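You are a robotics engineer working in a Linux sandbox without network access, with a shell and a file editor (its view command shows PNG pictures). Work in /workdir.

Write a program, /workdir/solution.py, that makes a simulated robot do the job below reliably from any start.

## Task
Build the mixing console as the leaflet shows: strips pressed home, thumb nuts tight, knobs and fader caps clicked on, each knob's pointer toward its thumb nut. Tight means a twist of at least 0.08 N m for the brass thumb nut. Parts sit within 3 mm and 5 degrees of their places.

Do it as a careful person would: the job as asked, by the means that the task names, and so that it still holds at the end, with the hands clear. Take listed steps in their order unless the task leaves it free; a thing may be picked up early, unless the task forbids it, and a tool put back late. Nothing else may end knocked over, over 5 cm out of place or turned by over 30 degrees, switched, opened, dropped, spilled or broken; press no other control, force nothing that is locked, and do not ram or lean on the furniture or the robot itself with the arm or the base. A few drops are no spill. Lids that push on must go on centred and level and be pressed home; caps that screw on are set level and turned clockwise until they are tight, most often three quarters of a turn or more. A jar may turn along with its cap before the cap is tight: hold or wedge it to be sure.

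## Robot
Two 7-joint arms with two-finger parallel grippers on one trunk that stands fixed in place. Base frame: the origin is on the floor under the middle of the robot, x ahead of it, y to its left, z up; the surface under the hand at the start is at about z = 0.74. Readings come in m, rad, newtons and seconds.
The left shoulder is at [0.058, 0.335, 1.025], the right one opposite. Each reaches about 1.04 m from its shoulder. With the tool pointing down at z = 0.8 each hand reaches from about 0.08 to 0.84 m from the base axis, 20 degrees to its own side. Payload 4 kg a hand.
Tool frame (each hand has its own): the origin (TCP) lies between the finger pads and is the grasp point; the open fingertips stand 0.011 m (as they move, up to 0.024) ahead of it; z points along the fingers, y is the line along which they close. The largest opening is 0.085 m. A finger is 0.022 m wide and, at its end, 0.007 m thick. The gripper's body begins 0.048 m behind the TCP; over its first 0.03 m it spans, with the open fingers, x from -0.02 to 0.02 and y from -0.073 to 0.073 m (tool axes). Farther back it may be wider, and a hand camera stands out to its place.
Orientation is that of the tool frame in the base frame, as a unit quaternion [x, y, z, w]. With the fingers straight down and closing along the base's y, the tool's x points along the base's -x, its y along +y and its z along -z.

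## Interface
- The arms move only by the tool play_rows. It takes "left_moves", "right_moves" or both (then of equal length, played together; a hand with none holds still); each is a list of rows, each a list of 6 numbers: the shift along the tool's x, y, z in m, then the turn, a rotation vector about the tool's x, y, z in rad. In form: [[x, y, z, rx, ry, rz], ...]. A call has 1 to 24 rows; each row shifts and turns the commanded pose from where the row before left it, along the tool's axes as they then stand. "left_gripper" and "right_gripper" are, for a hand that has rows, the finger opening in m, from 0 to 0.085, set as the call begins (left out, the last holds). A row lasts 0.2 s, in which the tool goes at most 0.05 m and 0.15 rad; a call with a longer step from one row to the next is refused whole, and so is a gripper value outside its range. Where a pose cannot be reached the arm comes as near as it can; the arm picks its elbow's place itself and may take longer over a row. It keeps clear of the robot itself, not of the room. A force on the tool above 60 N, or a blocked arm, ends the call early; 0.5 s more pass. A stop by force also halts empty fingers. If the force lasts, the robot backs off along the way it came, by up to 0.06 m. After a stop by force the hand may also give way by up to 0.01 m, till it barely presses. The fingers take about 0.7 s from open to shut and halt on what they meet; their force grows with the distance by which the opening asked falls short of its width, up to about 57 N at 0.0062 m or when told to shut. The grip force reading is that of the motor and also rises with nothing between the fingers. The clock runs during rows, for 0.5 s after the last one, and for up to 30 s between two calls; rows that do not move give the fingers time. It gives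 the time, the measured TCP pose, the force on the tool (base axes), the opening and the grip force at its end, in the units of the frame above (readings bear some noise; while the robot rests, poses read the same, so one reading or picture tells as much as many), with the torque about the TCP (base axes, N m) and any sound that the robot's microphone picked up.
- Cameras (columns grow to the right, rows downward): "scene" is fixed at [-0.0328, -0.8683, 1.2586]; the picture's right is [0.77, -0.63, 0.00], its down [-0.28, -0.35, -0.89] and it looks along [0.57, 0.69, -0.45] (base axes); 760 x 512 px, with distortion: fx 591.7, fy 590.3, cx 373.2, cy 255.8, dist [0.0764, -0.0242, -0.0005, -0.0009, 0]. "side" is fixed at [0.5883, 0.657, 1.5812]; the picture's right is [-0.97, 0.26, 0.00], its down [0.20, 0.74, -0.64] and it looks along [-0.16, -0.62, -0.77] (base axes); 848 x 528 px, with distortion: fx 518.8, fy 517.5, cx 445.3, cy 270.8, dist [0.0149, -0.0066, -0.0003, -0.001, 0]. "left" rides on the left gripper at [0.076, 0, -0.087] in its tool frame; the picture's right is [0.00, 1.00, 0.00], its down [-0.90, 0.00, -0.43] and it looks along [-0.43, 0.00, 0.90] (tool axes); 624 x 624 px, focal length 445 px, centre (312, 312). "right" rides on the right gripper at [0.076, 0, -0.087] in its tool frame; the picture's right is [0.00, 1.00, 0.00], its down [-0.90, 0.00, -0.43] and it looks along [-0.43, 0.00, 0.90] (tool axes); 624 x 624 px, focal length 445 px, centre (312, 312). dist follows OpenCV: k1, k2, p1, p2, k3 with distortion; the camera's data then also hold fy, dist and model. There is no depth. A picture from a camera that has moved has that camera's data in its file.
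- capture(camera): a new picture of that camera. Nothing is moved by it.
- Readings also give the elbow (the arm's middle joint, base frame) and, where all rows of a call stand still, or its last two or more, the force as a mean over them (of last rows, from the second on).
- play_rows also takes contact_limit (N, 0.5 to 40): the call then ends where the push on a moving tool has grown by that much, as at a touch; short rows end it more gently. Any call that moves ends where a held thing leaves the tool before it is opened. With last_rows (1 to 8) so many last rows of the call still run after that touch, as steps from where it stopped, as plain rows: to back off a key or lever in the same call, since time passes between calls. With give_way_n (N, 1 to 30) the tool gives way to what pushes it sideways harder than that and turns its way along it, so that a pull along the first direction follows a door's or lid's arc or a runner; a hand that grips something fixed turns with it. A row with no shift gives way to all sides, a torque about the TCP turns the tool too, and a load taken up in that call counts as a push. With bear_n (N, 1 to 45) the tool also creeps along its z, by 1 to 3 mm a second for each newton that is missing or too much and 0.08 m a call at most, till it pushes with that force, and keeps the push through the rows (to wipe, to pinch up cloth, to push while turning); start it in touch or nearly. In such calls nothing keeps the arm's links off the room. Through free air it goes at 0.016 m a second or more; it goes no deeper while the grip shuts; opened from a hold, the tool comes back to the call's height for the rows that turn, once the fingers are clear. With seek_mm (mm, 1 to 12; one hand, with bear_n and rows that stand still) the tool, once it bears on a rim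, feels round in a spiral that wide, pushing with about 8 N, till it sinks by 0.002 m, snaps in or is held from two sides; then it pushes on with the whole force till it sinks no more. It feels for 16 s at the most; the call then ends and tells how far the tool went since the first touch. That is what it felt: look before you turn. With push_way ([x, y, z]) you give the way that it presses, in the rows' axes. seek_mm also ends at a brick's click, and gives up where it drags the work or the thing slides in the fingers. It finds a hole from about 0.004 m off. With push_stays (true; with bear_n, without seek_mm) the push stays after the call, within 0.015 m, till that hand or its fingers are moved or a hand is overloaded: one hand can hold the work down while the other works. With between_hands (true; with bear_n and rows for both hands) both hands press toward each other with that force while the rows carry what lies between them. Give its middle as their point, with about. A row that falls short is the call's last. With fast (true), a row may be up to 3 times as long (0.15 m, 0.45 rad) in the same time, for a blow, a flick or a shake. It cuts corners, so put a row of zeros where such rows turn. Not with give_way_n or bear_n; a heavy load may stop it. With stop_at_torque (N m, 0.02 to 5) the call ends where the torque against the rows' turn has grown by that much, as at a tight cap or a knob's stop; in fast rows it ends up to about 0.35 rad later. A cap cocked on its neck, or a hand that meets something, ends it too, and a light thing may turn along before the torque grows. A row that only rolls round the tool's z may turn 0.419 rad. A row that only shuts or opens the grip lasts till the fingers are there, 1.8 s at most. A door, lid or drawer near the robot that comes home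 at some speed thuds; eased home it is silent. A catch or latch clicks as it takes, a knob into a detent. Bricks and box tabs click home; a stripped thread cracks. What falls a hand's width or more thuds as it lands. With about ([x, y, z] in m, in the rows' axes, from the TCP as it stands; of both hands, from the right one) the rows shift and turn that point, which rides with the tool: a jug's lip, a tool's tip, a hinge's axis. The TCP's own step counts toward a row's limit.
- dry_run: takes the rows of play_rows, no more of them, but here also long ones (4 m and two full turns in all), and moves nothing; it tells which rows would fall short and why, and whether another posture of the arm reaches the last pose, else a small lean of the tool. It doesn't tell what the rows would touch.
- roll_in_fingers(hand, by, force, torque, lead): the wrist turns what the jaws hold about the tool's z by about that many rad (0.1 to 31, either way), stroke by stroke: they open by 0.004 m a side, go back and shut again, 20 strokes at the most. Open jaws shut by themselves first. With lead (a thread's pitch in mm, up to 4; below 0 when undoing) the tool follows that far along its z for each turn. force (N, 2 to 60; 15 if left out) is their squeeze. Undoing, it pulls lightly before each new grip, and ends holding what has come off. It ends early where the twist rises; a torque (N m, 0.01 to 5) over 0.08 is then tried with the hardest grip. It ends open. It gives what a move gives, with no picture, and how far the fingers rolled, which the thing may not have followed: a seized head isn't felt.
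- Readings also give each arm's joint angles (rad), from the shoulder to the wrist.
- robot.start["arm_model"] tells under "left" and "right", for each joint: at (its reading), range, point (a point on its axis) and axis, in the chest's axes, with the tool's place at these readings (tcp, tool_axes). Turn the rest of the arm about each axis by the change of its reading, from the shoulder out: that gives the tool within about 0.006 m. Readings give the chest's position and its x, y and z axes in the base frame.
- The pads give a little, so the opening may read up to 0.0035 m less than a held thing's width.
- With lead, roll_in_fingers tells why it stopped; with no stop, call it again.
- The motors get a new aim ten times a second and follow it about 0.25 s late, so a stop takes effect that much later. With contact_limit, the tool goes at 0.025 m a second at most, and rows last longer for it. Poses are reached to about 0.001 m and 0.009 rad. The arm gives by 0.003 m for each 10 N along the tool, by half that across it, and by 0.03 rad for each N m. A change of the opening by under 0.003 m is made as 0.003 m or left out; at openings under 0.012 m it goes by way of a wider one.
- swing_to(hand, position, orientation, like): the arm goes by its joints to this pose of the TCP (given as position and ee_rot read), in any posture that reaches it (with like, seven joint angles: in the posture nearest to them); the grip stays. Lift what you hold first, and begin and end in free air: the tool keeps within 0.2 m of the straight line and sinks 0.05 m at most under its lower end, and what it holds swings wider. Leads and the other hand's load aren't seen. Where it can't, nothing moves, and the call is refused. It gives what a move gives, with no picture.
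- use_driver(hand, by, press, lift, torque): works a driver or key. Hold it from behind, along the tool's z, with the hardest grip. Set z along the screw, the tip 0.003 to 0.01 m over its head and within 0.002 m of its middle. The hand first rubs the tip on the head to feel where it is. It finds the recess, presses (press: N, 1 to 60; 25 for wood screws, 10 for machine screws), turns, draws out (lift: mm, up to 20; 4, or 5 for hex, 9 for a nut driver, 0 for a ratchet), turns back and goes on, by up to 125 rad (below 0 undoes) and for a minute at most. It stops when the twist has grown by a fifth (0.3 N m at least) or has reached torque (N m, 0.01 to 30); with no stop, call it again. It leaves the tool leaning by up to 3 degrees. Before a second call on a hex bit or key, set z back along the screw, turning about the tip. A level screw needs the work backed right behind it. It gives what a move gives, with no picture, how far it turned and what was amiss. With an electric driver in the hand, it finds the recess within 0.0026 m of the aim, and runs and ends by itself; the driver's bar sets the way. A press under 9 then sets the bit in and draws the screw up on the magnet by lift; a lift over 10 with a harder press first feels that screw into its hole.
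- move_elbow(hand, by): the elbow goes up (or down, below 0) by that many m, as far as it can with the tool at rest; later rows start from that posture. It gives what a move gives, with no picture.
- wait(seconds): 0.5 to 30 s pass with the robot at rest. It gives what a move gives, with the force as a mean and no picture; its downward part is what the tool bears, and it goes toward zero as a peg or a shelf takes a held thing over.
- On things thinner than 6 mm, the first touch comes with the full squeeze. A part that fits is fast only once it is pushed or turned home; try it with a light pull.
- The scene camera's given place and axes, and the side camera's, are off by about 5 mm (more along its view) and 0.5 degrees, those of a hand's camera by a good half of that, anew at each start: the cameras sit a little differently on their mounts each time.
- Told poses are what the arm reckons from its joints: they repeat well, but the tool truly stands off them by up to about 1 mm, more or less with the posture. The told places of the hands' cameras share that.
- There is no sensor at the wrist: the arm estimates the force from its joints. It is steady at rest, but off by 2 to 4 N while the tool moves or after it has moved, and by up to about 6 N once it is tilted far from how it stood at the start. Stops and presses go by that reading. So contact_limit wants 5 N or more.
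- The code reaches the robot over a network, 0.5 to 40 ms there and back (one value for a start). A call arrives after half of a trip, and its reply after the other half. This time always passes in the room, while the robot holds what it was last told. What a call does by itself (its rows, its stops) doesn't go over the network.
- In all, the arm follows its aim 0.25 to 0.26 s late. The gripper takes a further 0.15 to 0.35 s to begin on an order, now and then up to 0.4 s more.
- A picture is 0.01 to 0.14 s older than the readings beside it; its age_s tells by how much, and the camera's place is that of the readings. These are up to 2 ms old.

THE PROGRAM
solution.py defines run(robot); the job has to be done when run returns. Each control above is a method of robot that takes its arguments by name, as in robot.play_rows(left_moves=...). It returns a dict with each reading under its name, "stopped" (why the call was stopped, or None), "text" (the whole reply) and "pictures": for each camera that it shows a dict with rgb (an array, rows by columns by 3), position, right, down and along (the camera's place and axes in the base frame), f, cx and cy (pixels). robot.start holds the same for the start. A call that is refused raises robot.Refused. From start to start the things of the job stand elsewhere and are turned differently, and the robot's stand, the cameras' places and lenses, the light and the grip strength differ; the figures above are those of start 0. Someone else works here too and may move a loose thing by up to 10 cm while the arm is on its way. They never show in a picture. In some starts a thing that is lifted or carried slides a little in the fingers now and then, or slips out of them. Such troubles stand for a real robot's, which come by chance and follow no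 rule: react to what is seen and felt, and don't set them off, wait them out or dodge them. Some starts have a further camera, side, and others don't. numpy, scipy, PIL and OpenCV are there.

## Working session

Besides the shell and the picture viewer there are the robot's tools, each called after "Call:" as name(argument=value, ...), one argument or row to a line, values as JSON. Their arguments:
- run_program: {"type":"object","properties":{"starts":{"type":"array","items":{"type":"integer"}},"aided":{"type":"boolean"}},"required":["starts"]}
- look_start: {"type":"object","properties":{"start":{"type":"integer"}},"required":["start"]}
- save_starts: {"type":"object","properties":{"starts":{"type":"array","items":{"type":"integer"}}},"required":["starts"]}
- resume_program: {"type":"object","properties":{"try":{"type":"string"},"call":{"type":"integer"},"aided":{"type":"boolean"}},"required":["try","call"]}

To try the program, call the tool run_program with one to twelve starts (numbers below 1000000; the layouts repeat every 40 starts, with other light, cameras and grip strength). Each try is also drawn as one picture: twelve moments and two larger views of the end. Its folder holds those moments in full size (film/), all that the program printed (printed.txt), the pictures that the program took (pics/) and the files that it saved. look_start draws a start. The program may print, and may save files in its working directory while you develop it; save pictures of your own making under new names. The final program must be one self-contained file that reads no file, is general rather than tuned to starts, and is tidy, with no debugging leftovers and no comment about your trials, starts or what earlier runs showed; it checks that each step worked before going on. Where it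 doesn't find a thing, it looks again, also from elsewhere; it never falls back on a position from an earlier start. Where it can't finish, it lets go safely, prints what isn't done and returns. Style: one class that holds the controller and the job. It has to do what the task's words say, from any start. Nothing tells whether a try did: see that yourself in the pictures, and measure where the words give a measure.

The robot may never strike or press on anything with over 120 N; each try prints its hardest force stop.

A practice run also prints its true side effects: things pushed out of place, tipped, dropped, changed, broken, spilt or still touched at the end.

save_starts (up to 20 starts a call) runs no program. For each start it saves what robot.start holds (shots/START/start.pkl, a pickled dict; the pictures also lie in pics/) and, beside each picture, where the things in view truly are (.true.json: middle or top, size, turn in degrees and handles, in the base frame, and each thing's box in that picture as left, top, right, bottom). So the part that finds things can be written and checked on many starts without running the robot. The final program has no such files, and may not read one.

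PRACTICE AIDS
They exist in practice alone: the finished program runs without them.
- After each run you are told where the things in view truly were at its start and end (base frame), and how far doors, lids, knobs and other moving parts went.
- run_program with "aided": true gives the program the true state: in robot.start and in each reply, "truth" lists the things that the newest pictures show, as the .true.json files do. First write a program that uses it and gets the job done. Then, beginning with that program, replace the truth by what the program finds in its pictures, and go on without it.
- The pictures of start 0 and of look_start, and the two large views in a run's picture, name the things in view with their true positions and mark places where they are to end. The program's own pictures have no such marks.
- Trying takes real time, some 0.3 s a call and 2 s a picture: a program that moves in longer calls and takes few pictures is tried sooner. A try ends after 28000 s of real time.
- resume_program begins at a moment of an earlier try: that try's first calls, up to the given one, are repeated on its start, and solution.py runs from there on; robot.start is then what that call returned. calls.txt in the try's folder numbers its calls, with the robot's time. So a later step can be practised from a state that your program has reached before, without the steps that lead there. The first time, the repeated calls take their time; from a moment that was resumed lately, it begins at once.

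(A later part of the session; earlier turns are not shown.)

Call:
run_program(
  starts=[20,28,29,30,31,32,33,34,35,36,37,38],
  aided=true,
)

```text
start 20: the program ran to its end; ended at 1670 s after 681 calls; force stops 0; side effects: none; picture: runs/025_start20/film.png
truly, at the start (base frame, m): console frame middle [0.633, -0.034, 0.772], turned -88.0 degrees; red channel strip middle [0.677, -0.345, 0.76], turned -88.0 degrees; yellow channel strip middle [0.674, 0.152, 0.772], turned -103.0 degrees; green channel strip middle [0.916, 0.211, 0.76], turned 142.0 degrees; blue channel strip middle [0.632, -0.231, 0.76], turned 89.0 degrees; brass thumb nut middle [0.499, -0.168, 0.747], turned -86.0 degrees; brass thumb nut middle [0.936, -0.387, 0.747], turned 38.0 degrees; brass thumb nut middle [0.558, 0.483, 0.747], turned -129.0 degrees; brass thumb nut middle [0.805, 0.459, 0.747], turned -104.0 degrees; large red knob middle [0.773, 0.394, 0.749], turned -151.0 degrees; large yellow knob middle [0.576, -0.583, 0.749], turned 138.0 degrees; large green knob middle [0.477, -0.359, 0.749], turned 30.0 degrees; large blue knob middle [0.465, 0.184, 0.749], turned 108.0 degrees; small red knob middle [0.514, 0.294, 0.749], turned -115.0 degrees; small yellow knob middle [0.844, -0.385, 0.749], turned 94.0 degrees; small green knob middle [0.601, -0.486, 0.749], turned 60.0 degrees
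truly, at the end (base frame, m): console frame middle [0.61, -0.04, 0.772], turned -84.0 degrees; red channel strip middle [0.609, 0.051, 0.783], turned -84.0 degrees; yellow channel strip middle [0.613, 0.009, 0.783], turned -84.0 degrees; green channel strip middle [0.617, -0.033, 0.783], turned -84.0 degrees; blue channel strip middle [0.622, -0.075, 0.783], turned -84.0 degrees; brass thumb nut middle [0.684, 0.059, 0.801], turned -168.0 degrees; brass thumb nut middle [0.693, -0.025, 0.801], turned -49.0 degrees; brass thumb nut middle [0.698, -0.067, 0.801], turned 146.0 degrees; brass thumb nut middle [0.689, 0.017, 0.801], turned -178.0 degrees; large red knob middle [0.649, 0.055, 0.804], turned -83.0 degrees; large yellow knob middle [0.654, 0.013, 0.804], turned -84.0 degrees; large green knob middle [0.658, -0.029, 0.804], turned -84.0 degrees; large blue knob middle [0.663, -0.07, 0.804], turned -84.0 degrees; small red knob middle [0.618, 0.052, 0.804], turned -84.0 degrees; small yellow knob middle [0.622, 0.01, 0.804], turned -85.0 degrees; small green knob middle [0.626, -0.032, 0.804], turned -83.0 degrees
survey 21 t 46.9 real 374
The console is built.
t 1669.8 real 2152 calls 681

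start 28: the program ran to its end; ended at 1577 s after 620 calls; force stops 0; side effects: none; picture: runs/025_start28/film.png
truly, at the start (base frame, m): console frame middle [0.541, -0.09, 0.772], turned -90.0 degrees; red channel strip middle [0.51, -0.333, 0.772], turned -87.0 degrees; yellow channel strip middle [0.606, 0.076, 0.772], turned -89.0 degrees; green channel strip middle [0.405, 0.158, 0.76], turned 85.0 degrees; blue channel strip middle [0.576, -0.265, 0.772], turned -91.0 degrees; brass thumb nut middle [0.424, -0.478, 0.747], turned -19.0 degrees; brass thumb nut middle [0.344, -0.186, 0.747], turned 77.0 degrees; brass thumb nut middle [0.64, 0.262, 0.747], turned -170.0 degrees; brass thumb nut middle [0.586, 0.213, 0.747], turned -76.0 degrees; large red knob middle [0.524, 0.369, 0.749], turned 26.0 degrees; large yellow knob middle [0.465, -0.534, 0.749], turned -47.0 degrees; large green knob middle [0.366, -0.305, 0.749], turned 80.0 degrees; large blue knob middle [0.729, 0.354, 0.749], turned 156.0 degrees; small red knob middle [0.642, 0.21, 0.749], turned -57.0 degrees; small yellow knob middle [0.516, -0.485, 0.749], turned -134.0 degrees; small green knob middle [0.516, -0.557, 0.749], turned 174.0 degrees
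truly, at the end (base frame, m): console frame middle [0.542, -0.09, 0.772], turned -90.0 degrees; red channel strip middle [0.55, 0.0, 0.783], turned -90.0 degrees; yellow channel strip middle [0.55, -0.042, 0.783], turned -90.0 degrees; green channel strip middle [0.55, -0.084, 0.783], turned -90.0 degrees; blue channel strip middle [0.55, -0.126, 0.783], turned -90.0 degrees; brass thumb nut middle [0.626, -0.126, 0.801], turned -108.0 degrees; brass thumb nut middle [0.626, 0.0, 0.801], turned -174.0 degrees; brass thumb nut middle [0.626, -0.084, 0.801], turned 101.0 degrees; brass thumb nut middle [0.626, -0.042, 0.801], turned -166.0 degrees; large red knob middle [0.591, 0.0, 0.804], turned -88.0 degrees; large yellow knob middle [0.591, -0.042, 0.804], turned -91.0 degrees; large green knob middle [0.591, -0.085, 0.804], turned -90.0 degrees; large blue knob middle [0.591, -0.126, 0.804], turned -91.0 degrees; small red knob middle [0.559, 0.0, 0.804], turned -91.0 degrees; small yellow knob middle [0.559, -0.042, 0.804], turned -90.0 degrees; small green knob middle [0.559, -0.084, 0.804], turned -90.0 degrees
survey 20 t 46.3 real 362
thumb nut of the red strip: the nut has slipped
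The console is built.
t 1577.3 real 2025 calls 620

start 29: the program ran to its end; ended at 1613 s after 653 calls; force stops 0; side effects: none; picture: runs/025_start29/film.png
truly, at the start (base frame, m): console frame middle [0.567, 0.011, 0.772], turned -92.0 degrees; red channel strip middle [0.593, -0.262, 0.772], turned -75.0 degrees; yellow channel strip middle [0.871, 0.333, 0.76], turned -147.0 degrees; green channel strip middle [0.718, 0.273, 0.76], turned 178.0 degrees; blue channel strip middle [0.592, -0.171, 0.772], turned -93.0 degrees; brass thumb nut middle [0.726, -0.143, 0.747], turned -68.0 degrees; brass thumb nut middle [0.493, -0.459, 0.747], turned 112.0 degrees; brass thumb nut middle [0.548, 0.199, 0.747], turned 112.0 degrees; brass thumb nut middle [0.545, 0.397, 0.747], turned 79.0 degrees; large red knob middle [0.649, 0.34, 0.749], turned -24.0 degrees; large yellow knob middle [0.785, -0.358, 0.749], turned 57.0 degrees; large green knob middle [0.757, -0.446, 0.749], turned -74.0 degrees; large blue knob middle [0.715, 0.071, 0.749], turned -151.0 degrees; small red knob middle [0.639, 0.183, 0.749], turned -78.0 degrees; small yellow knob middle [0.419, -0.227, 0.749], turned 117.0 degrees; small green knob middle [0.727, -0.003, 0.749], turned -171.0 degrees
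truly, at the end (base frame, m): console frame middle [0.567, 0.011, 0.772], turned -92.0 degrees; red channel strip middle [0.578, 0.1, 0.783], turned -92.0 degrees; yellow channel strip middle [0.577, 0.058, 0.783], turned -92.0 degrees; green channel strip middle [0.575, 0.016, 0.783], turned -92.0 degrees; blue channel strip middle [0.574, -0.026, 0.783], turned -92.0 degrees; brass thumb nut middle [0.654, 0.097, 0.801], turned -160.0 degrees; brass thumb nut middle [0.65, -0.028, 0.801], turned 20.0 degrees; brass thumb nut middle [0.653, 0.055, 0.801], turned 22.0 degrees; brass thumb nut middle [0.651, 0.013, 0.801], turned -12.0 degrees; large red knob middle [0.619, 0.099, 0.804], turned -93.0 degrees; large yellow knob middle [0.618, 0.057, 0.804], turned -91.0 degrees; large green knob middle [0.616, 0.015, 0.804], turned -92.0 degrees; large blue knob middle [0.615, -0.027, 0.804], turned -92.0 degrees; small red knob middle [0.587, 0.1, 0.804], turned -91.0 degrees; small yellow knob middle [0.586, 0.058, 0.804], turned -89.0 degrees; small green knob middle [0.584, 0.016, 0.804], turned -93.0 degrees
survey 20 t 47.3 real 382
twist -3.6
The console is built.
t 1612.8 real 2101 calls 653

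start 30: the program ran to its end; ended at 1581 s after 615 calls; force stops 0; side effects: none; picture: runs/025_start30/film.png
truly, at the start (base frame, m): console frame middle [0.449, 0.111, 0.772], turned -179.0 degrees; red channel strip middle [0.548, -0.156, 0.772], turned -94.0 degrees; yellow channel strip middle [0.508, 0.288, 0.772], turned -90.0 degrees; green channel strip middle [0.727, 0.401, 0.76], turned -97.0 degrees; blue channel strip middle [0.648, -0.058, 0.772], turned -88.0 degrees; brass thumb nut middle [0.429, -0.131, 0.747], turned 86.0 degrees; brass thumb nut middle [0.586, -0.423, 0.747], turned -141.0 degrees; brass thumb nut middle [0.54, 0.395, 0.747], turned 25.0 degrees; brass thumb nut middle [0.35, 0.623, 0.747], turned -135.0 degrees; large red knob middle [0.496, 0.362, 0.749], turned 50.0 degrees; large yellow knob middle [0.611, -0.26, 0.749], turned 51.0 degrees; large green knob middle [0.531, -0.246, 0.749], turned -147.0 degrees; large blue knob middle [0.692, 0.477, 0.749], turned 66.0 degrees; small red knob middle [0.535, 0.554, 0.749], turned -164.0 degrees; small yellow knob middle [0.727, 0.009, 0.749], turned -20.0 degrees; small green knob middle [0.446, -0.298, 0.749], turned 145.0 degrees
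truly, at the end (base frame, m): console frame middle [0.449, 0.111, 0.772], turned -180.0 degrees; red channel strip middle [0.539, 0.103, 0.783], turned -179.0 degrees; yellow channel strip middle [0.497, 0.103, 0.783], turned -180.0 degrees; green channel strip middle [0.455, 0.103, 0.783], turned -180.0 degrees; blue channel strip middle [0.413, 0.103, 0.783], turned -180.0 degrees; brass thumb nut middle [0.54, 0.027, 0.801], turned -91.0 degrees; brass thumb nut middle [0.456, 0.027, 0.801], turned 42.0 degrees; brass thumb nut middle [0.498, 0.027, 0.801], turned -154.0 degrees; brass thumb nut middle [0.414, 0.027, 0.801], turned 46.0 degrees; large red knob middle [0.54, 0.062, 0.804], turned -179.0 degrees; large yellow knob middle [0.497, 0.062, 0.804], turned -180.0 degrees; large green knob middle [0.455, 0.062, 0.804], turned 180.0 degrees; large blue knob middle [0.413, 0.062, 0.804], turned 180.0 degrees; small red knob middle [0.539, 0.094, 0.804], turned -179.0 degrees; small yellow knob middle [0.497, 0.094, 0.804], turned 180.0 degrees; small green knob middle [0.455, 0.094, 0.804], turned -179.0 degrees
survey 22 t 93.0 real 391
red large knob: the large knob has slipped
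The console is built.
t 1581.1 real 2029 calls 615

start 31: the program ran to its end; ended at 1460 s after 552 calls; force stops 0; side effects: none; picture: runs/025_start31/film.png
truly, at the start (base frame, m): console frame middle [0.457, -0.05, 0.772], turned 4.0 degrees; red channel strip middle [0.625, -0.305, 0.76], turned 84.0 degrees; yellow channel strip middle [0.598, 0.147, 0.772], turned -82.0 degrees; green channel strip middle [0.507, 0.334, 0.76], turned 2.0 degrees; blue channel strip middle [0.549, -0.218, 0.772], turned -96.0 degrees; brass thumb nut middle [0.61, -0.483, 0.747], turned 137.0 degrees; brass thumb nut middle [0.735, -0.512, 0.747], turned -60.0 degrees; brass thumb nut middle [0.635, 0.5, 0.747], turned 128.0 degrees; brass thumb nut middle [0.357, 0.227, 0.747], turned 57.0 degrees; large red knob middle [0.366, 0.119, 0.749], turned 13.0 degrees; large yellow knob middle [0.517, -0.423, 0.749], turned -179.0 degrees; large green knob middle [0.535, -0.521, 0.749], turned -121.0 degrees; large blue knob middle [0.69, 0.313, 0.749], turned -26.0 degrees; small red knob middle [0.611, 0.318, 0.749], turned 133.0 degrees; small yellow knob middle [0.381, -0.247, 0.749], turned -27.0 degrees; small green knob middle [0.714, -0.389, 0.749], turned 41.0 degrees
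truly, at the end (base frame, m): console frame middle [0.457, -0.05, 0.772], turned 4.0 degrees; red channel strip middle [0.367, -0.047, 0.783], turned 4.0 degrees; yellow channel strip middle [0.409, -0.044, 0.783], turned 4.0 degrees; green channel strip middle [0.451, -0.041, 0.783], turned 4.0 degrees; blue channel strip middle [0.493, -0.039, 0.783], turned 4.0 degrees; brass thumb nut middle [0.446, 0.034, 0.801], turned 143.0 degrees; brass thumb nut middle [0.488, 0.037, 0.801], turned -56.0 degrees; brass thumb nut middle [0.404, 0.032, 0.801], turned 128.0 degrees; brass thumb nut middle [0.362, 0.029, 0.801], turned 62.0 degrees; large red knob middle [0.364, -0.006, 0.804], turned 3.0 degrees; large yellow knob middle [0.406, -0.003, 0.804], turned 3.0 degrees; large green knob middle [0.448, -0.001, 0.804], turned 3.0 degrees; large blue knob middle [0.49, 0.002, 0.804], turned 3.0 degrees; small red knob middle [0.366, -0.038, 0.804], turned 5.0 degrees; small yellow knob middle [0.408, -0.035, 0.804], turned 5.0 degrees; small green knob middle [0.45, -0.032, 0.804], turned 3.0 degrees
survey 21 t 46.2 real 378
The console is built.
t 1459.6 real 1951 calls 552

start 32: the program ran to its end; ended at 1492 s after 573 calls; force stops 0; side effects: none; picture: runs/025_start32/film.png
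truly, at the start (base frame, m): console frame middle [0.464, 0.086, 0.772], turned 1.0 degrees; red channel strip middle [0.479, -0.176, 0.76], turned 118.0 degrees; yellow channel strip middle [0.635, 0.299, 0.772], turned -80.0 degrees; green channel strip middle [0.655, 0.109, 0.76], turned -180.0 degrees; blue channel strip middle [0.587, -0.068, 0.772], turned -92.0 degrees; brass thumb nut middle [0.349, -0.212, 0.747], turned 179.0 degrees; brass thumb nut middle [0.417, -0.283, 0.747], turned 101.0 degrees; brass thumb nut middle [0.667, 0.38, 0.747], turned 115.0 degrees; brass thumb nut middle [0.441, 0.499, 0.747], turned 10.0 degrees; large red knob middle [0.748, 0.37, 0.749], turned 135.0 degrees; large yellow knob middle [0.383, -0.073, 0.749], turned 118.0 degrees; large green knob middle [0.616, -0.255, 0.749], turned -176.0 degrees; large blue knob middle [0.715, 0.109, 0.749], turned -115.0 degrees; small red knob middle [0.721, 0.201, 0.749], turned 63.0 degrees; small yellow knob middle [0.736, -0.376, 0.749], turned -156.0 degrees; small green knob middle [0.641, -0.307, 0.749], turned 74.0 degrees
truly, at the end (base frame, m): console frame middle [0.464, 0.086, 0.772], turned 1.0 degrees; red channel strip middle [0.374, 0.092, 0.783], turned 1.0 degrees; yellow channel strip middle [0.416, 0.093, 0.783], turned 2.0 degrees; green channel strip middle [0.458, 0.094, 0.783], turned 2.0 degrees; blue channel strip middle [0.5, 0.095, 0.783], turned 2.0 degrees; brass thumb nut middle [0.372, 0.168, 0.801], turned -175.0 degrees; brass thumb nut middle [0.498, 0.171, 0.801], turned 106.0 degrees; brass thumb nut middle [0.456, 0.17, 0.801], turned 122.0 degrees; brass thumb nut middle [0.414, 0.169, 0.801], turned 11.0 degrees; large red knob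 middle [0.373, 0.133, 0.804], turned 2.0 degrees; large yellow knob middle [0.415, 0.134, 0.804], turned 1.0 degrees; large green knob middle [0.457, 0.135, 0.804], turned 1.0 degrees; large blue knob middle [0.499, 0.136, 0.804], turned -2.0 degrees; small red knob middle [0.374, 0.101, 0.804], turned 3.0 degrees; small yellow knob middle [0.416, 0.102, 0.804], turned 3.0 degrees; small green knob middle [0.458, 0.103, 0.804], turned 0.0 degrees
survey 20 t 56.3 real 368
The console is built.
t 1491.5 real 1929 calls 573

start 33: the program ran to its end; ended at 1516 s after 588 calls; force stops 0; side effects: none; picture: runs/025_start33/film.png
truly, at the start (base frame, m): console frame middle [0.465, -0.011, 0.772], turned -3.0 degrees; red channel strip middle [0.778, -0.361, 0.76], turned -169.0 degrees; yellow channel strip middle [0.617, 0.146, 0.772], turned -94.0 degrees; green channel strip middle [0.415, 0.221, 0.76], turned -73.0 degrees; blue channel strip middle [0.463, -0.23, 0.76], turned -82.0 degrees; brass thumb nut middle [0.608, -0.479, 0.747], turned -6.0 degrees; brass thumb nut middle [0.471, -0.333, 0.747], turned -98.0 degrees; brass thumb nut middle [0.547, 0.479, 0.747], turned -177.0 degrees; brass thumb nut middle [0.604, 0.243, 0.747], turned -54.0 degrees; large red knob middle [0.355, 0.381, 0.749], turned 168.0 degrees; large yellow knob middle [0.505, -0.444, 0.749], turned 17.0 degrees; large green knob middle [0.549, -0.499, 0.749], turned 47.0 degrees; large blue knob middle [0.682, -0.031, 0.749], turned 74.0 degrees; small red knob middle [0.545, 0.412, 0.749], turned -10.0 degrees; small yellow knob middle [0.674, -0.207, 0.749], turned -79.0 degrees; small green knob middle [0.438, -0.535, 0.749], turned 26.0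 degrees
truly, at the end (base frame, m): console frame middle [0.465, -0.011, 0.772], turned -3.0 degrees; red channel strip middle [0.375, 0.002, 0.783], turned -3.0 degrees; yellow channel strip middle [0.417, 0.0, 0.783], turned -3.0 degrees; green channel strip middle [0.459, -0.002, 0.783], turned -3.0 degrees; blue channel strip middle [0.501, -0.004, 0.783], turned -2.0 degrees; brass thumb nut middle [0.505, 0.071, 0.801], turned -5.0 degrees; brass thumb nut middle [0.421, 0.076, 0.801], turned -99.0 degrees; brass thumb nut middle [0.463, 0.073, 0.801], turned -177.0 degrees; brass thumb nut middle [0.379, 0.078, 0.801], turned -54.0 degrees; large red knob middle [0.377, 0.043, 0.804], turned -3.0 degrees; large yellow knob middle [0.419, 0.041, 0.804], turned -3.0 degrees; large green knob middle [0.461, 0.039, 0.804], turned -3.0 degrees; large blue knob middle [0.503, 0.037, 0.804], turned -3.0 degrees; small red knob middle [0.376, 0.011, 0.804], turned -4.0 degrees; small yellow knob middle [0.418, 0.009, 0.804], turned -3.0 degrees; small green knob middle [0.459, 0.007, 0.804], turned -4.0 degrees
survey 20 t 46.5 real 336
The console is built.
t 1516.5 real 1966 calls 588

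start 34: the program ran to its end; ended at 1580 s after 630 calls; force stops 0; side effects: none; picture: runs/025_start34/film.png
truly, at the start (base frame, m): console frame middle [0.531, 0.042, 0.772], turned -177.0 degrees; red channel strip middle [0.483, -0.352, 0.76], turned 8.0 degrees; yellow channel strip middle [0.492, 0.23, 0.76], turned -70.0 degrees; green channel strip middle [0.804, 0.335, 0.76], turned 72.0 degrees; blue channel strip middle [0.552, -0.117, 0.772], turned -97.0 degrees; brass thumb nut middle [0.73, -0.049, 0.747], turned -109.0 degrees; brass thumb nut middle [0.742, -0.253, 0.747], turned 94.0 degrees; brass thumb nut middle [0.413, 0.35, 0.747], turned 12.0 degrees; brass thumb nut middle [0.758, 0.47, 0.747], turned 158.0 degrees; large red knob middle [0.673, 0.32, 0.749], turned -139.0 degrees; large yellow knob middle [0.713, -0.442, 0.749], turned 46.0 degrees; large green knob middle [0.691, -0.116, 0.749], turned 172.0 degrees; large blue knob middle [0.594, 0.327, 0.749], turned -158.0 degrees; small red knob middle [0.656, 0.453, 0.749], turned 85.0 degrees; small yellow knob middle [0.6, -0.393, 0.749], turned 38.0 degrees; small green knob middle [0.592, -0.217, 0.749], turned -139.0 degrees
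truly, at the end (base frame, m): console frame middle [0.531, 0.042, 0.772], turned -177.0 degrees; red channel strip middle [0.621, 0.038, 0.783], turned -177.0 degrees; yellow channel strip middle [0.579, 0.036, 0.783], turned -177.0 degrees; green channel strip middle [0.537, 0.034, 0.783], turned -177.0 degrees; blue channel strip middle [0.495, 0.031, 0.783], turned -177.0 degrees; brass thumb nut middle [0.625, -0.038, 0.801], turned 77.0 degrees; brass thumb nut middle [0.583, -0.04, 0.801], turned -77.0 degrees; brass thumb nut middle [0.541, -0.042, 0.801], turned -166.0 degrees; brass thumb nut middle [0.499, -0.045, 0.801], turned -13.0 degrees; large red knob middle [0.623, -0.003, 0.804], turned -175.0 degrees; large yellow knob middle [0.581, -0.005, 0.804], turned -177.0 degrees; large green knob middle [0.539, -0.007, 0.804], turned -177.0 degrees; large blue knob middle [0.497, -0.01, 0.804], turned -178.0 degrees; small red knob middle [0.621, 0.029, 0.804], turned -177.0 degrees; small yellow knob middle [0.579, 0.027, 0.804], turned -179.0 degrees; small green knob middle [0.538, 0.025, 0.804], turned -176.0 degrees
survey 20 t 46.1 real 315
The console is built.
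t 1579.9 real 2072 calls 630

start 35: the program ran to its end; ended at 1583 s after 633 calls; force stops 0; side effects: none; picture: runs/025_start35/film.png
truly, at the start (base frame, m): console frame middle [0.619, 0.006, 0.772], turned -86.0 degrees; red channel strip middle [0.515, -0.255, 0.76], turned 86.0 degrees; yellow channel strip middle [0.628, 0.178, 0.772], turned -90.0 degrees; green channel strip middle [0.633, 0.267, 0.772], turned -86.0 degrees; blue channel strip middle [0.626, -0.166, 0.772], turned -91.0 degrees; brass thumb nut middle [0.686, -0.329, 0.747], turned -130.0 degrees; brass thumb nut middle [0.794, -0.277, 0.747], turned 12.0 degrees; brass thumb nut middle [0.81, 0.244, 0.747], turned -141.0 degrees; brass thumb nut middle [0.7, 0.39, 0.747], turned 37.0 degrees; large red knob middle [0.649, 0.526, 0.749], turned -142.0 degrees; large yellow knob middle [0.526, -0.37, 0.749], turned -39.0 degrees; large green knob middle [0.823, -0.39, 0.749], turned -11.0 degrees; large blue knob middle [0.444, 0.24, 0.749], turned 31.0 degrees; small red knob middle [0.4, 0.312, 0.749], turned -108.0 degrees; small yellow knob middle [0.635, -0.468, 0.749], turned -29.0 degrees; small green knob middle [0.624, -0.422, 0.749], turned 131.0 degrees
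truly, at the end (base frame, m): console frame middle [0.605, 0.005, 0.772], turned -86.0 degrees; red channel strip middle [0.607, 0.095, 0.783], turned -86.0 degrees; yellow channel strip middle [0.61, 0.053, 0.783], turned -86.0 degrees; green channel strip middle [0.613, 0.011, 0.783], turned -86.0 degrees; blue channel strip middle [0.615, -0.031, 0.783], turned -86.0 degrees; brass thumb nut middle [0.683, 0.1, 0.801], turned 148.0 degrees; brass thumb nut middle [0.691, -0.025, 0.801], turned -83.0 degrees; brass thumb nut middle [0.686, 0.058, 0.801], turned 137.0 degrees; brass thumb nut middle [0.688, 0.016, 0.801], turned -46.0 degrees; large red knob middle [0.648, 0.098, 0.804], turned -85.0 degrees; large yellow knob middle [0.651, 0.056, 0.804], turned -86.0 degrees; large green knob middle [0.654, 0.014, 0.804], turned -86.0 degrees; large blue knob middle [0.656, -0.028, 0.804], turned -86.0 degrees; small red knob middle [0.616, 0.096, 0.804], turned -86.0 degrees; small yellow knob middle [0.619, 0.054, 0.804], turned -86.0 degrees; small green knob middle [0.622, 0.012, 0.804], turned -87.0 degrees
survey 20 t 46.0 real 379
The console is built.
t 1582.6 real 2085 calls 633

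start 36: the program ran to its end; ended at 1647 s after 674 calls; force stops 0; side effects: none; picture: runs/025_start36/film.png
truly, at the start (base frame, m): console frame middle [0.594, 0.104, 0.772], turned -87.0 degrees; red channel strip middle [0.459, -0.297, 0.76], turned 82.0 degrees; yellow channel strip middle [0.599, 0.287, 0.772], turned -93.0 degrees; green channel strip middle [0.525, 0.396, 0.772], turned -67.0 degrees; blue channel strip middle [0.57, -0.096, 0.772], turned -110.0 degrees; brass thumb nut middle [0.76, -0.005, 0.747], turned 92.0 degrees; brass thumb nut middle [0.605, -0.349, 0.747], turned -154.0 degrees; brass thumb nut middle [0.391, 0.242, 0.747], turned -143.0 degrees; brass thumb nut middle [0.544, 0.49, 0.747], turned 13.0 degrees; large red knob middle [0.608, 0.589, 0.749], turned 151.0 degrees; large yellow knob middle [0.451, -0.204, 0.749], turned 11.0 degrees; large green knob middle [0.681, -0.297, 0.749], turned -167.0 degrees; large blue knob middle [0.74, 0.307, 0.749], turned -69.0 degrees; small red knob middle [0.57, 0.589, 0.749], turned 3.0 degrees; small yellow knob middle [0.703, -0.344, 0.749], turned 158.0 degrees; small green knob middle [0.806, -0.293, 0.749], turned -122.0 degrees
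truly, at the end (base frame, m): console frame middle [0.594, 0.104, 0.772], turned -87.0 degrees; red channel strip middle [0.598, 0.195, 0.783], turned -87.0 degrees; yellow channel strip middle [0.6, 0.153, 0.783], turned -88.0 degrees; green channel strip middle [0.602, 0.111, 0.783], turned -87.0 degrees; blue channel strip middle [0.604, 0.069, 0.783], turned -87.0 degrees; brass thumb nut middle [0.674, 0.198, 0.801], turned 9.0 degrees; brass thumb nut middle [0.68, 0.073, 0.801], turned 123.0 degrees; brass thumb nut middle [0.676, 0.156, 0.801], turned 131.0 degrees; brass thumb nut middle [0.678, 0.115, 0.801], turned -73.0 degrees; large red knob middle [0.639, 0.197, 0.804], turned -86.0 degrees; large yellow knob middle [0.641, 0.154, 0.804], turned -88.0 degrees; large green knob middle [0.643, 0.113, 0.804], turned -88.0 degrees; large blue knob middle [0.645, 0.07, 0.804], turned -87.0 degrees; small red knob middle [0.607, 0.195, 0.804], turned -87.0 degrees; small yellow knob middle [0.609, 0.153, 0.804], turned -88.0 degrees; small green knob middle [0.611, 0.111, 0.804], turned -86.0 degrees
survey 20 t 53.9 real 372
The console is built.
t 1646.5 real 2145 calls 674

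start 37: the program ran to its end; ended at 1742 s after 718 calls; force stops 0; side effects: none; picture: runs/025_start37/film.png
truly, at the start (base frame, m): console frame middle [0.695, 0.028, 0.772], turned 0.0 degrees; red channel strip middle [0.638, -0.21, 0.772], turned -87.0 degrees; yellow channel strip middle [0.666, 0.223, 0.772], turned -86.0 degrees; green channel strip middle [0.766, 0.5, 0.76], turned 5.0 degrees; blue channel strip middle [0.616, -0.132, 0.772], turned -81.0 degrees; brass thumb nut middle [0.771, -0.2, 0.747], turned 99.0 degrees; brass thumb nut middle [0.764, -0.286, 0.747], turned -153.0 degrees; brass thumb nut middle [0.613, 0.566, 0.747], turned -112.0 degrees; brass thumb nut middle [0.62, 0.382, 0.747], turned -99.0 degrees; large red knob middle [0.81, 0.233, 0.749], turned -135.0 degrees; large yellow knob middle [0.577, -0.288, 0.749], turned 50.0 degrees; large green knob middle [0.692, -0.285, 0.749], turned 125.0 degrees; large blue knob middle [0.466, 0.211, 0.749], turned 99.0 degrees; small red knob middle [0.644, 0.283, 0.749], turned 41.0 degrees; small yellow knob middle [0.905, -0.228, 0.749], turned 4.0 degrees; small green knob middle [0.45, -0.26, 0.749], turned -107.0 degrees
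truly, at the end (base frame, m): console frame middle [0.66, 0.045, 0.772], turned -3.0 degrees; red channel strip middle [0.571, 0.058, 0.783], turned -3.0 degrees; yellow channel strip middle [0.613, 0.056, 0.783], turned -3.0 degrees; green channel strip middle [0.655, 0.054, 0.783], turned -3.0 degrees; blue channel strip middle [0.697, 0.052, 0.783], turned -3.0 degrees; brass thumb nut middle [0.574, 0.134, 0.801], turned 104.0 degrees; brass thumb nut middle [0.7, 0.128, 0.801], turned -154.0 degrees; brass thumb nut middle [0.658, 0.13, 0.801], turned -120.0 degrees; brass thumb nut middle [0.616, 0.132, 0.801], turned -100.0 degrees; large red knob middle [0.573, 0.099, 0.804], turned -3.0 degrees; large yellow knob middle [0.615, 0.097, 0.804], turned -3.0 degrees; large green knob middle [0.657, 0.095, 0.804], turned -1.0 degrees; large blue knob middle [0.699, 0.093, 0.804], turned -3.0 degrees; small red knob middle [0.571, 0.067, 0.804], turned -1.0 degrees; small yellow knob middle [0.613, 0.065, 0.804], turned -1.0 degrees; small green knob middle [0.655, 0.063, 0.804], turned -2.0 degrees
survey 20 t 46.8 real 349
The console is built.
t 1741.9 real 2237 calls 718

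start 38: the program ran to its end; ended at 1931 s after 832 calls; force stops 0; side effects: none; picture: runs/025_start38/film.png
truly, at the start (base frame, m): console frame middle [0.534, -0.086, 0.772], turned -90.0 degrees; red channel strip middle [0.603, -0.324, 0.76], turned 91.0 degrees; yellow channel strip middle [0.594, 0.091, 0.772], turned -87.0 degrees; green channel strip middle [0.58, 0.203, 0.772], turned -94.0 degrees; blue channel strip middle [0.553, -0.257, 0.772], turned -95.0 degrees; brass thumb nut middle [0.796, -0.449, 0.747], turned 88.0 degrees; brass thumb nut middle [0.531, -0.443, 0.747], turned 57.0 degrees; brass thumb nut middle [0.461, 0.451, 0.747], turned 17.0 degrees; brass thumb nut middle [0.564, 0.259, 0.747], turned 149.0 degrees; large red knob middle [0.395, 0.402, 0.749], turned -85.0 degrees; large yellow knob middle [0.613, -0.4, 0.749], turned -138.0 degrees; large green knob middle [0.759, -0.419, 0.749], turned 3.0 degrees; large blue knob middle [0.487, 0.3, 0.749], turned 93.0 degrees; small red knob middle [0.362, 0.028, 0.749], turned 175.0 degrees; small yellow knob middle [0.673, -0.146, 0.749], turned -6.0 degrees; small green knob middle [0.542, -0.55, 0.749], turned 79.0 degrees
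truly, at the end (base frame, m): console frame middle [0.534, -0.086, 0.772], turned -90.0 degrees; red channel strip middle [0.543, 0.004, 0.783], turned -91.0 degrees; yellow channel strip middle [0.543, -0.038, 0.783], turned -91.0 degrees; green channel strip middle [0.543, -0.08, 0.783], turned -91.0 degrees; blue channel strip middle [0.542, -0.122, 0.783], turned -91.0 degrees; brass thumb nut middle [0.619, -0.081, 0.801], turned 0.0 degrees; brass thumb nut middle [0.619, 0.003, 0.801], turned -22.0 degrees; brass thumb nut middle [0.618, -0.123, 0.801], turned -53.0 degrees; brass thumb nut middle [0.619, -0.039, 0.801], turned 61.0 degrees; large red knob middle [0.584, 0.003, 0.804], turned -91.0 degrees; large yellow knob middle [0.584, -0.039, 0.804], turned -91.0 degrees; large green knob middle [0.584, -0.081, 0.804], turned -90.0 degrees; large blue knob middle [0.583, -0.123, 0.804], turned -90.0 degrees; small red knob middle [0.552, 0.004, 0.804], turned -90.0 degrees; small yellow knob middle [0.552, -0.038, 0.804], turned -91.0 degrees; small green knob middle [0.552, -0.08, 0.804], turned -90.0 degrees
survey 22 t 46.4 real 367
thumb nut of the blue strip: the nut has slipped
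thumb nut of the blue strip: the nut has slipped
green cap: the cap has slipped
The console is built.
t 1931.4 real 2454 calls 832
```

```bash
cd /workdir; cat dev/summ.py; python3 dev/summ.py runs/025_start*/ 2>&1 | cut -c1-260 | head -120
```

```text
import sys,re,glob
for f in sys.argv[1:]:
    L=open(f+'/log.txt').read().split('== bring ')
    out=[]
    for b in L[1:]:
        name=b.split(' call')[0]; name=''.join(w[0] for w in name.split()[:-1])+name.split()[-1][0].upper()
        aims=b.count('  aim '); picks=b.count(' pick ')
        seat=re.findall(r'PIC v\d+ check_seat\n(?:      fit.*\n)+',b)
        share=[s.strip().split('\n')[-1].split()[-1] for s in seat]
        fl=''.join(k for k,w in (('I','INSPECT'),('R','REPLAN'),('!','!! attempt'),('T','TWIST'),('P','PRESS_TOP')) for _ in range(b.count(w)))
        out.append(f"{name}:{picks}p{aims}a{fl}"+('/'+','.join(s[1:] for s in share) if share else ''))
    print(f.split('/')[-1],' '.join(out))
 sR:2p1a/.92 sY:1p1a/.97 sG:3p1a/.90 sB:2p1a/.95 nR:1p1a/.91 nY:2p1aR/.89 nG:2p1a/.90 nB:2p1a/.90 lkR:2p1a/.95 lkY:1p1a/.97 lkG:1p1a/.95 lkB:1p1a/.97 skR:1p1a/.94 skY:2p1a/.98 skG:1p1a/.85 skB:1p2a/.90 cR:1p1a/.00 cY:1p1a/.97 cG:1p1a/.99 cB:1p1a/.00
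 sR:1p1a/.91 sY:1p1a/.98 sG:2p1a/.79 sB:1p1a/.96 nR:1p0a! nR:3p1aI/.92 nY:1p1a/.92 nG:1p2a/.90 nB:1p2a/.83 lkR:1p1a/.95 lkY:1p1a/.97 lkG:3p1aR/.96 lkB:1p1a/.97 skR:1p1a/.96 skY:1p4a/.98 skG:1p1a/.91 skB:1p1a/.96 cR:1p1a/.00 cY:1p1a/.98 cG:1p1a/.95 cB:1p1a/.99
 sR:1p1a/.92 sY:3p2a/.96 sG:3p1a/.91 sB:1p1a/.95 nR:2p2a/.82 nY:1p1a/.91 nG:1p1a/.89 nB:1p1a/.94 lkR:1p2a/.91 lkY:2p2aT/.94,.95 lkG:1p1a/.95 lkB:1p1a/.91 skR:1p1a/.91 skY:1p1a/.97 skG:2p1a/.92 skB:1p1a/.95 cR:1p1a/.99 cY:1p1a/.99 cG:1p1a/.00 cB:1p1a/.00
 sR:1p1a/.90 sY:1p1a/.98 sG:2p1a/.92 sB:1p1a/.96 nR:1p1a/.86 nY:1p1a/.94 nG:1p1a/.88 nB:1p1a/.86 lkR:1p0a! lkR:4p1aIR/.98 lkY:1p1a/.94 lkG:1p1a/.97 lkB:1p1a/.95 skR:1p1a/.96 skY:2p2a/.96 skG:1p2a/.93 skB:1p1a/.90 cR:1p1a/.99 cY:1p1a/.00 cG:1p1a/.98 cB:2p1a/.99
 sR:2p1a/.97 sY:1p1a/.97 sG:2p1a/.86 sB:1p1a/.89 nR:1p1a/.83 nY:1p1a/.87 nG:1p1a/.90 nB:1p1a/.91 lkR:1p1a/.92 lkY:1p1a/.95 lkG:2p1aR/.96 lkB:1p1a/.97 skR:1p2a/.98 skY:1p1a/.97 skG:2p1aR/.95 skB:1p1a/.89 cR:1p1a/.99 cY:1p1a/.96 cG:1p1a/.99 cB:1p1a/.99
 sR:2p1a/.99 sY:1p1a/.89 sG:3p1a/.78 sB:1p1a/.90 nR:1p1a/.80 nY:1p1a/.88 nG:1p1a/.83 nB:2p1aIR/.88 lkR:1p1a/.94 lkY:1p1a/.92 lkG:1p1a/.96 lkB:1p1a/.97 skR:1p2a/.96 skY:1p1a/.92 skG:1p1a/.96 skB:1p1a/.98 cR:1p1a/.99 cY:1p1a/.99 cG:1p1a/.99 cB:1p1a/.99
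 sR:3p1a/.91 sY:1p1a/.88 sG:2p1a/.78 sB:2p1a/.73 nR:1p1a/.92 nY:1p1a/.92 nG:1p1a/.89 nB:1p1a/.89 lkR:2p1a/.97 lkY:1p2a/.98 lkG:1p1a/.95 lkB:1p1a/.96 skR:1p1a/.98 skY:1p1a/.92 skG:1p1a/.96 skB:1p1a/.96 cR:1p1a/.99 cY:1p1a/.97 cG:1p1a/.99 cB:1p1a/.99
 sR:3p1a/.97 sY:2p1a/.96 sG:3p1a/.81 sB:1p1a/.87 nR:2p1a/.89 nY:1p1a/.92 nG:1p1a/.96 nB:1p1a/.91 lkR:1p1a/.97 lkY:1p1a/.95 lkG:3p1aR/.94 lkB:1p1a/.96 skR:1p1a/.96 skY:1p1a/.94 skG:1p1a/.94 skB:1p1a/.97 cR:1p1a/.99 cY:1p1a/.95 cG:1p1a/.99 cB:1p1a/.99
 sR:2p1a/.95 sY:1p1a/.99 sG:1p1a/.85 sB:1p1a/.96 nR:2p1a/.89 nY:2p1a/.86 nG:1p1a/.91 nB:3p1aIR/.87 lkR:1p1a/.95 lkY:2p1aR/.95 lkG:2p1a/.92 lkB:1p1a/.94 skR:1p1a/.96 skY:1p1a/.92 skG:1p1a/.85 skB:1p1a/.88 cR:1p1a/.96 cY:1p2a/.98 cG:1p1a/.99 cB:1p1a/.98
 sR:2p1a/.98 sY:1p1a/.97 sG:1p1a/.92 sB:1p1a/.85 nR:2p1a/.96 nY:1p1a/.95 nG:1p1a/.95 nB:2p1a/.90 lkR:1p1a/.97 lkY:1p1a/.95 lkG:2p2a/.97 lkB:1p1a/.95 skR:1p1a/.97 skY:2p1a/.98 skG:2p1a/.98 skB:1p1a/.88 cR:2p1a/.00 cY:2p2aIR/.96 cG:2p1a/.99 cB:2p1a/.98
 sR:1p1a/.92 sY:1p1a/.91 sG:2p1a/.88 sB:2p1a/.78 nR:2p1a/.67 nY:1p1a/.94 nG:1p1a/.89 nB:2p1a/.83 lkR:2p1a/.94 lkY:1p1a/.95 lkG:2p2a/.87 lkB:1p2a/.94 skR:1p1a/.99 skY:3p1aIR/.93 skG:1p1a/.91 skB:2p1a/.93 cR:1p1a/.99 cY:1p1a/.99 cG:1p2a/.98 cB:2p1a/.99
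 sR:2p1a/.96 sY:1p1a/.97 sG:1p1a/.94 sB:1p1a/.88 nR:1p1a/.88 nY:1p1a/.88 nG:2p1a/.94 nB:2p0a! nB:7p0aIIIIRRRR! nB:4p1aIR/.90 lkR:1p1a/.95 lkY:1p1a/.97 lkG:2p1aR/.97 lkB:1p1a/.96 skR:1p2a/.92 skY:2p6a/.97 skG:1p1a/.80 skB:1p2a/.94 cR:1p1a/.98 cY:2p1a/.00 cG:1p0
```

View /workdir/runs/025_start38/film.png

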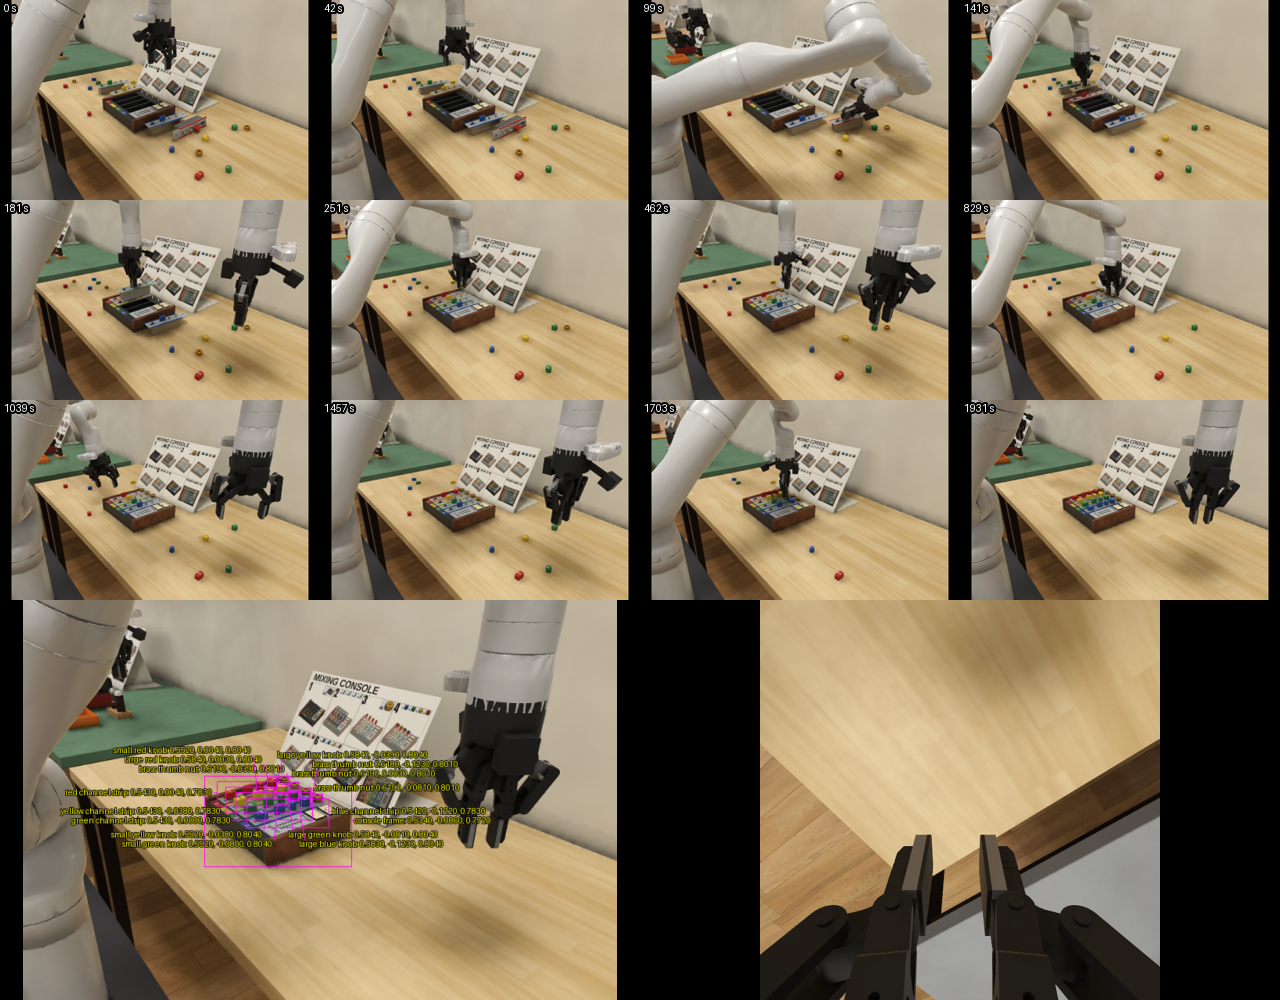

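```bash
cd /workdir; awk '/== bring nut blue/{f=1} /== bring large knob red/{f=0} f' runs/025_start38/log.txt | grep -v "^   c[0-9]* t[0-9]* .*\] w.* r[-0-9./]* $" | grep -v "      fit" | cut -c1-250
```

```text
== bring nut blue call 233 real 1333
 pick nut [462.1 452.7 740.0|-0.0 t0.0] left tool [462.1 452.7 769.7|180.0 t0.0] rest [475.0 125.0 740.0|-40.0 t0.0]
   c236 PIC v039 examine
  examine [461.6 451.8 740.1|-0.0 t0.0]
   c246 t902 l n8 L [475.6 124.7 771.0|140.1 t0.0] w20.8 [ 0.7  0.4 -1.5] q0.4,0.7,-0.0 r0.19/0.23 ['stopped in row 8 (left hand): the force on the tool changed by as much as was asked; the commanded pose now li']
 pick nut [475.0 125.0 740.0|-40.0 t0.0] right tool [475.0 125.0 769.7|-130.0 t0.0] rest None
   c251 PIC v040 examine
  take_in 0.3s - [('small knob', 1, '[361.9 29.0 740.0|171.0 t0.0]', True, np.float64(0.25))] + [('small knob', 1, '[362.4 27.7 740.0|171.0 t0.0]', True, np.float64(0.2))]
  examine [476.3 124.8 740.0|-40.0 t0.0]
   c257 t921 r n14  [527.7 34.1 854.7|-148.7 t0.2] w0.0 [ 0.  -0.6 -0.8] q0.6,0.8,-0.2 r0.21/0.12 ['stopped in row 7 (right hand): the held thing left the tool; the commanded pose is now the measured one']
!!  RuntimeError('the nut has slipped')
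!! attempt bring RuntimeError('the nut has slipped')
   c260 PIC v041 look_at
   c262 PIC v042 look_at
   c264 PIC v043 look_at
  take_in 0.2s - [('small knob', 2, '[639.6 -108.5 793.2|111.0 t0.0]', False, np.float64(0.52))] + []
== bring nut blue call 264 real 1379
   c266 PIC v044 look_at
  take_in 0.3s - [] + [('nut', None, '[489.2 52.1 740.0|-0.0 t0.0]', True, np.float64(0.42))]
 pick nut [489.2 52.1 740.0|-0.0 t0.0] right tool [489.2 62.7 773.6|-90.0 t11.0] rest [475.0 125.0 740.0|-120.0 t0.0]
   c268 PIC v045 examine
  take_in 0.4s - [('small knob', 1, '[362.4 27.7 740.0|171.0 t0.0]', True, np.float64(0.2))] + [('small knob', 1, '[362.4 28.7 740.0|168.0 t0.0]', True, np.float64(0.18))]
  examine None
 REPLAN
 INSPECT nut None [489.2 52.1 740.0|-0.0 t0.0] False 0.00
   c270 PIC v046 look_at
   c273 PIC v047 look_at
   c275 PIC v048 look_at
 inspected [('nut', None, '[489.1 52.4 755.0|0.0 t0.0]')]
 pick nut [489.1 52.4 755.0|0.0 t0.0] left tool [489.1 68.6 766.4|-90.0 t45.0] rest [597.4 218.0 750.2|160.0 t90.0]
   c278 PIC v049 examine
  take_in 0.3s - [('small knob', 1, '[362.4 28.7 740.0|168.0 t0.0]', True, np.float64(0.18))] + [('small knob', 1, '[363.6 33.0 740.0|168.0 t0.0]', True, np.float64(0.16))]
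  examine [488.8 55.6 755.0|0.0 t0.0]
   c283 t993 l n1  [491.0 75.5 770.5|-89.5 t45.2] w0.0 [ 0.6  5.3 -0.8] q-0.1,0.9,-0.3 r-0.55/-0.46 ['stopped in row 1 (left hand): the held thing left the tool; the commanded pose is now the measured one']
   c286 PIC v050 examine
  examine [490.5 54.3 755.0|0.0 t0.0]
 REPLAN
 INSPECT nut None [490.5 54.3 755.0|0.0 t0.0] False 0.00
   c288 PIC v051 look_at
   c290 PIC v052 look_at
   c292 PIC v053 look_at
 inspected [('nut', None, '[490.5 51.6 755.0|0.0 t0.0]')]
 pick nut [490.5 51.6 755.0|0.0 t0.0] left tool [490.5 67.8 766.4|90.0 t45.0] rest [447.4 193.0 750.2|160.0 t90.0]
   c294 PIC v054 examine
  examine [490.5 53.0 755.0|0.0 t0.0]
   c303 PIC v055 examine
  examine [487.3 53.4 755.0|0.0 t0.0]
 REPLAN
 INSPECT nut None [487.3 53.4 755.0|0.0 t0.0] False 0.00
   c305 PIC v056 look_at
   c307 PIC v057 look_at
   c309 PIC v058 look_at
 inspected [('nut', None, '[487.2 51.5 755.0|0.0 t0.0]')]
 pick nut [487.2 51.5 755.0|0.0 t0.0] left tool [487.2 67.6 766.4|-90.0 t45.0] rest [597.4 168.0 750.2|160.0 t90.0]
   c311 PIC v059 examine
  examine [486.9 54.2 755.0|0.0 t0.0]
   c321 t1081 l n7 L [593.8 157.6 770.7|-110.1 t45.1] w20.1 [ 0.8 -2.3 -3.3] q1.1,1.2,0.8 r-1.88/-2.36 ['stopped in row 6 (left hand): the force on the tool changed by as much as was asked; the commanded pose now li']
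 pick nut [597.4 168.0 750.2|160.0 t90.0] left tool [606.5 192.8 766.4|-110.0 t45.0] rest [525.0 125.0 740.0|-40.0 t0.0]
   c325 PIC v060 examine
  examine [595.3 173.6 750.2|160.2 t90.0]
   c333 PIC v061 examine
  examine [589.7 165.0 750.2|161.2 t90.0]
 REPLAN
 INSPECT nut None [589.7 165.0 750.2|161.2 t90.0] False 0.00
   c335 PIC v062 look_at
   c337 PIC v063 look_at
   c339 PIC v064 look_at
 inspected [('nut', None, '[591.0 160.5 750.2|-6.9 t90.0]')]
 pick nut [591.0 160.5 750.2|-6.9 t90.0] left tool [594.2 186.7 766.4|83.1 t45.0] rest [500.0 125.0 740.0|140.0 t0.0]
   c341 PIC v065 examine
  examine [590.5 162.9 750.2|173.0 t90.0]
   c351 t1128 l n7 L [510.1 137.0 769.5|-129.7 t45.1] w20.8 [ 0.6  1.2 -2.5] q0.0,1.1,-0.0 r-0.61/-0.61 ['stopped in row 6 (left hand): the force on the tool changed by as much as was asked; the commanded pose now li']
 pick nut [500.0 125.0 740.0|140.0 t0.0] right tool [500.0 125.0 769.7|-40.0 t0.0] rest None
   c356 PIC v066 examine
  examine [500.7 125.5 740.1|140.0 t0.0]
   c364 t1149 r n24  [513.1 98.7 797.0|-65.5 t0.2] w0.0 [ 1.1  0.5 -0.9] q0.6,1.0,-0.4 r-1.01/-1.24 ['stopped in row 5 (right hand): the held thing left the tool; the commanded pose is now the measured one']
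!!  RuntimeError('the nut has slipped')
!! attempt bring RuntimeError('the nut has slipped')
   c367 PIC v067 look_at
== bring nut blue call 367 real 1595
   c369 PIC v068 look_at
  take_in 0.5s - [('cap', 2, '[722.6 241.1 740.0|99.8 t0.0]', True, np.float64(0.3))] + [('cap', 2, '[723.5 241.1 740.0|98.1 t0.0]', True, np.float64(0.28)), ('nut', None, '[492.2 104.0 740.0|-0.0 t0.0]', True, np.float64(0.45))]
 pick nut [492.2 104.0 740.0|-0.0 t0.0] right tool [492.2 104.0 769.7|-45.0 t0.0] rest None
   c371 PIC v069 examine
  examine None
 REPLAN
 INSPECT nut None [492.2 104.0 740.0|-0.0 t0.0] False 0.00
   c373 PIC v070 look_at
   c375 PIC v071 look_at
   c377 PIC v072 look_at
 inspected [('nut', None, '[498.7 107.4 750.2|111.9 t90.0]')]
 pick nut [498.7 107.4 750.2|111.9 t90.0] right tool [491.7 104.6 768.0|-158.1 t0.0] rest [400.0 132.5 750.2|180.0 t90.0]
   c379 PIC v073 examine
  examine [499.2 106.8 750.2|111.7 t90.0]
   c389 t1193 r n8 L [400.1 125.2 768.0|-90.2 t0.3] w20.8 [1.6 1.5 0.3] q0.8,0.9,-0.3 r-0.41/-0.63 ['stopped in row 8 (right hand): the force on the tool changed by as much as was asked; the commanded pose now l']
 pick nut [400.0 132.5 750.2|180.0 t90.0] left tool [400.0 108.1 767.6|90.0 t35.0] rest [500.0 125.0 740.0|140.0 t0.0]
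   c394 PIC v074 examine
  take_in 0.4s - [('large knob', 1, '[395.6 403.3 740.0|-84.0 t0.0]', True, np.float64(0.28)), ('small knob', 1, '[363.6 33.0 740.0|168.0 t0.0]', True, np.float64(0.16))] + [('large knob', 1, '[395.2 402.5 740.0|-96.0 t0.0]', True, np.float64(0.25)),
  examine [400.3 131.1 750.2|-178.9 t90.0]
   c404 t1219 l n8 L [511.4 138.7 765.3|50.1 t54.8] w20.8 [-1.1  1.9 -4.2] q-0.4,1.5,-1.0 r1.99/2.57 ['stopped in row 8 (left hand): the force on the tool changed by as much as was asked; the commanded pose now li']
 pick nut [500.0 125.0 740.0|140.0 t0.0] right tool [500.0 125.0 769.7|140.0 t0.0] rest None
   c409 PIC v075 examine
  examine [500.6 125.3 740.1|140.0 t0.0]
   c419 PIC v076 aim
  aim ('[618.1 -121.9 823.7|-90.3 t0.0]', 'held', '[-0.3 1.2 29.3|-0.0 t0.0]')
   c421 t1246 r n4 L [618.3 -122.2 828.8|-90.4 t0.2] w20.1 [1.3 0.4 0.2] q0.2,0.9,-0.4 r-0.98/-1.20 ['stopped in row 4 (right hand): the force on the tool changed by as much as was asked; the commanded pose now l']
   c422 t1310 r n0  [618.6 -122.8 827.0|19.8 t0.6] w30.7 [1.6 0.1 0.2] q0.7,0.9,0.7 r2.77/-3.13 ['fingers rolled: 16.93', 'strokes: 6']
   c423 t1380 r n0  [618.1 -122.5 824.4|19.6 t0.8] w30.7 [-0.2 -0.8  0.6] q0.7,0.9,0.7 r2.78/-3.11 ['fingers rolled: 15.708', 'strokes: 6']
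   c424 t1418 r n0  [618.1 -122.6 822.8|139.0 t1.2] w30.7 [ 2.1  0.5 -0.7] q0.5,0.9,0.2 r0.98/1.10 ['fingers rolled: 4.712', 'strokes: 4', 'stopped: the twist at the wrist rose to the torque asked for']
   c427 PIC v077 check_seat
```

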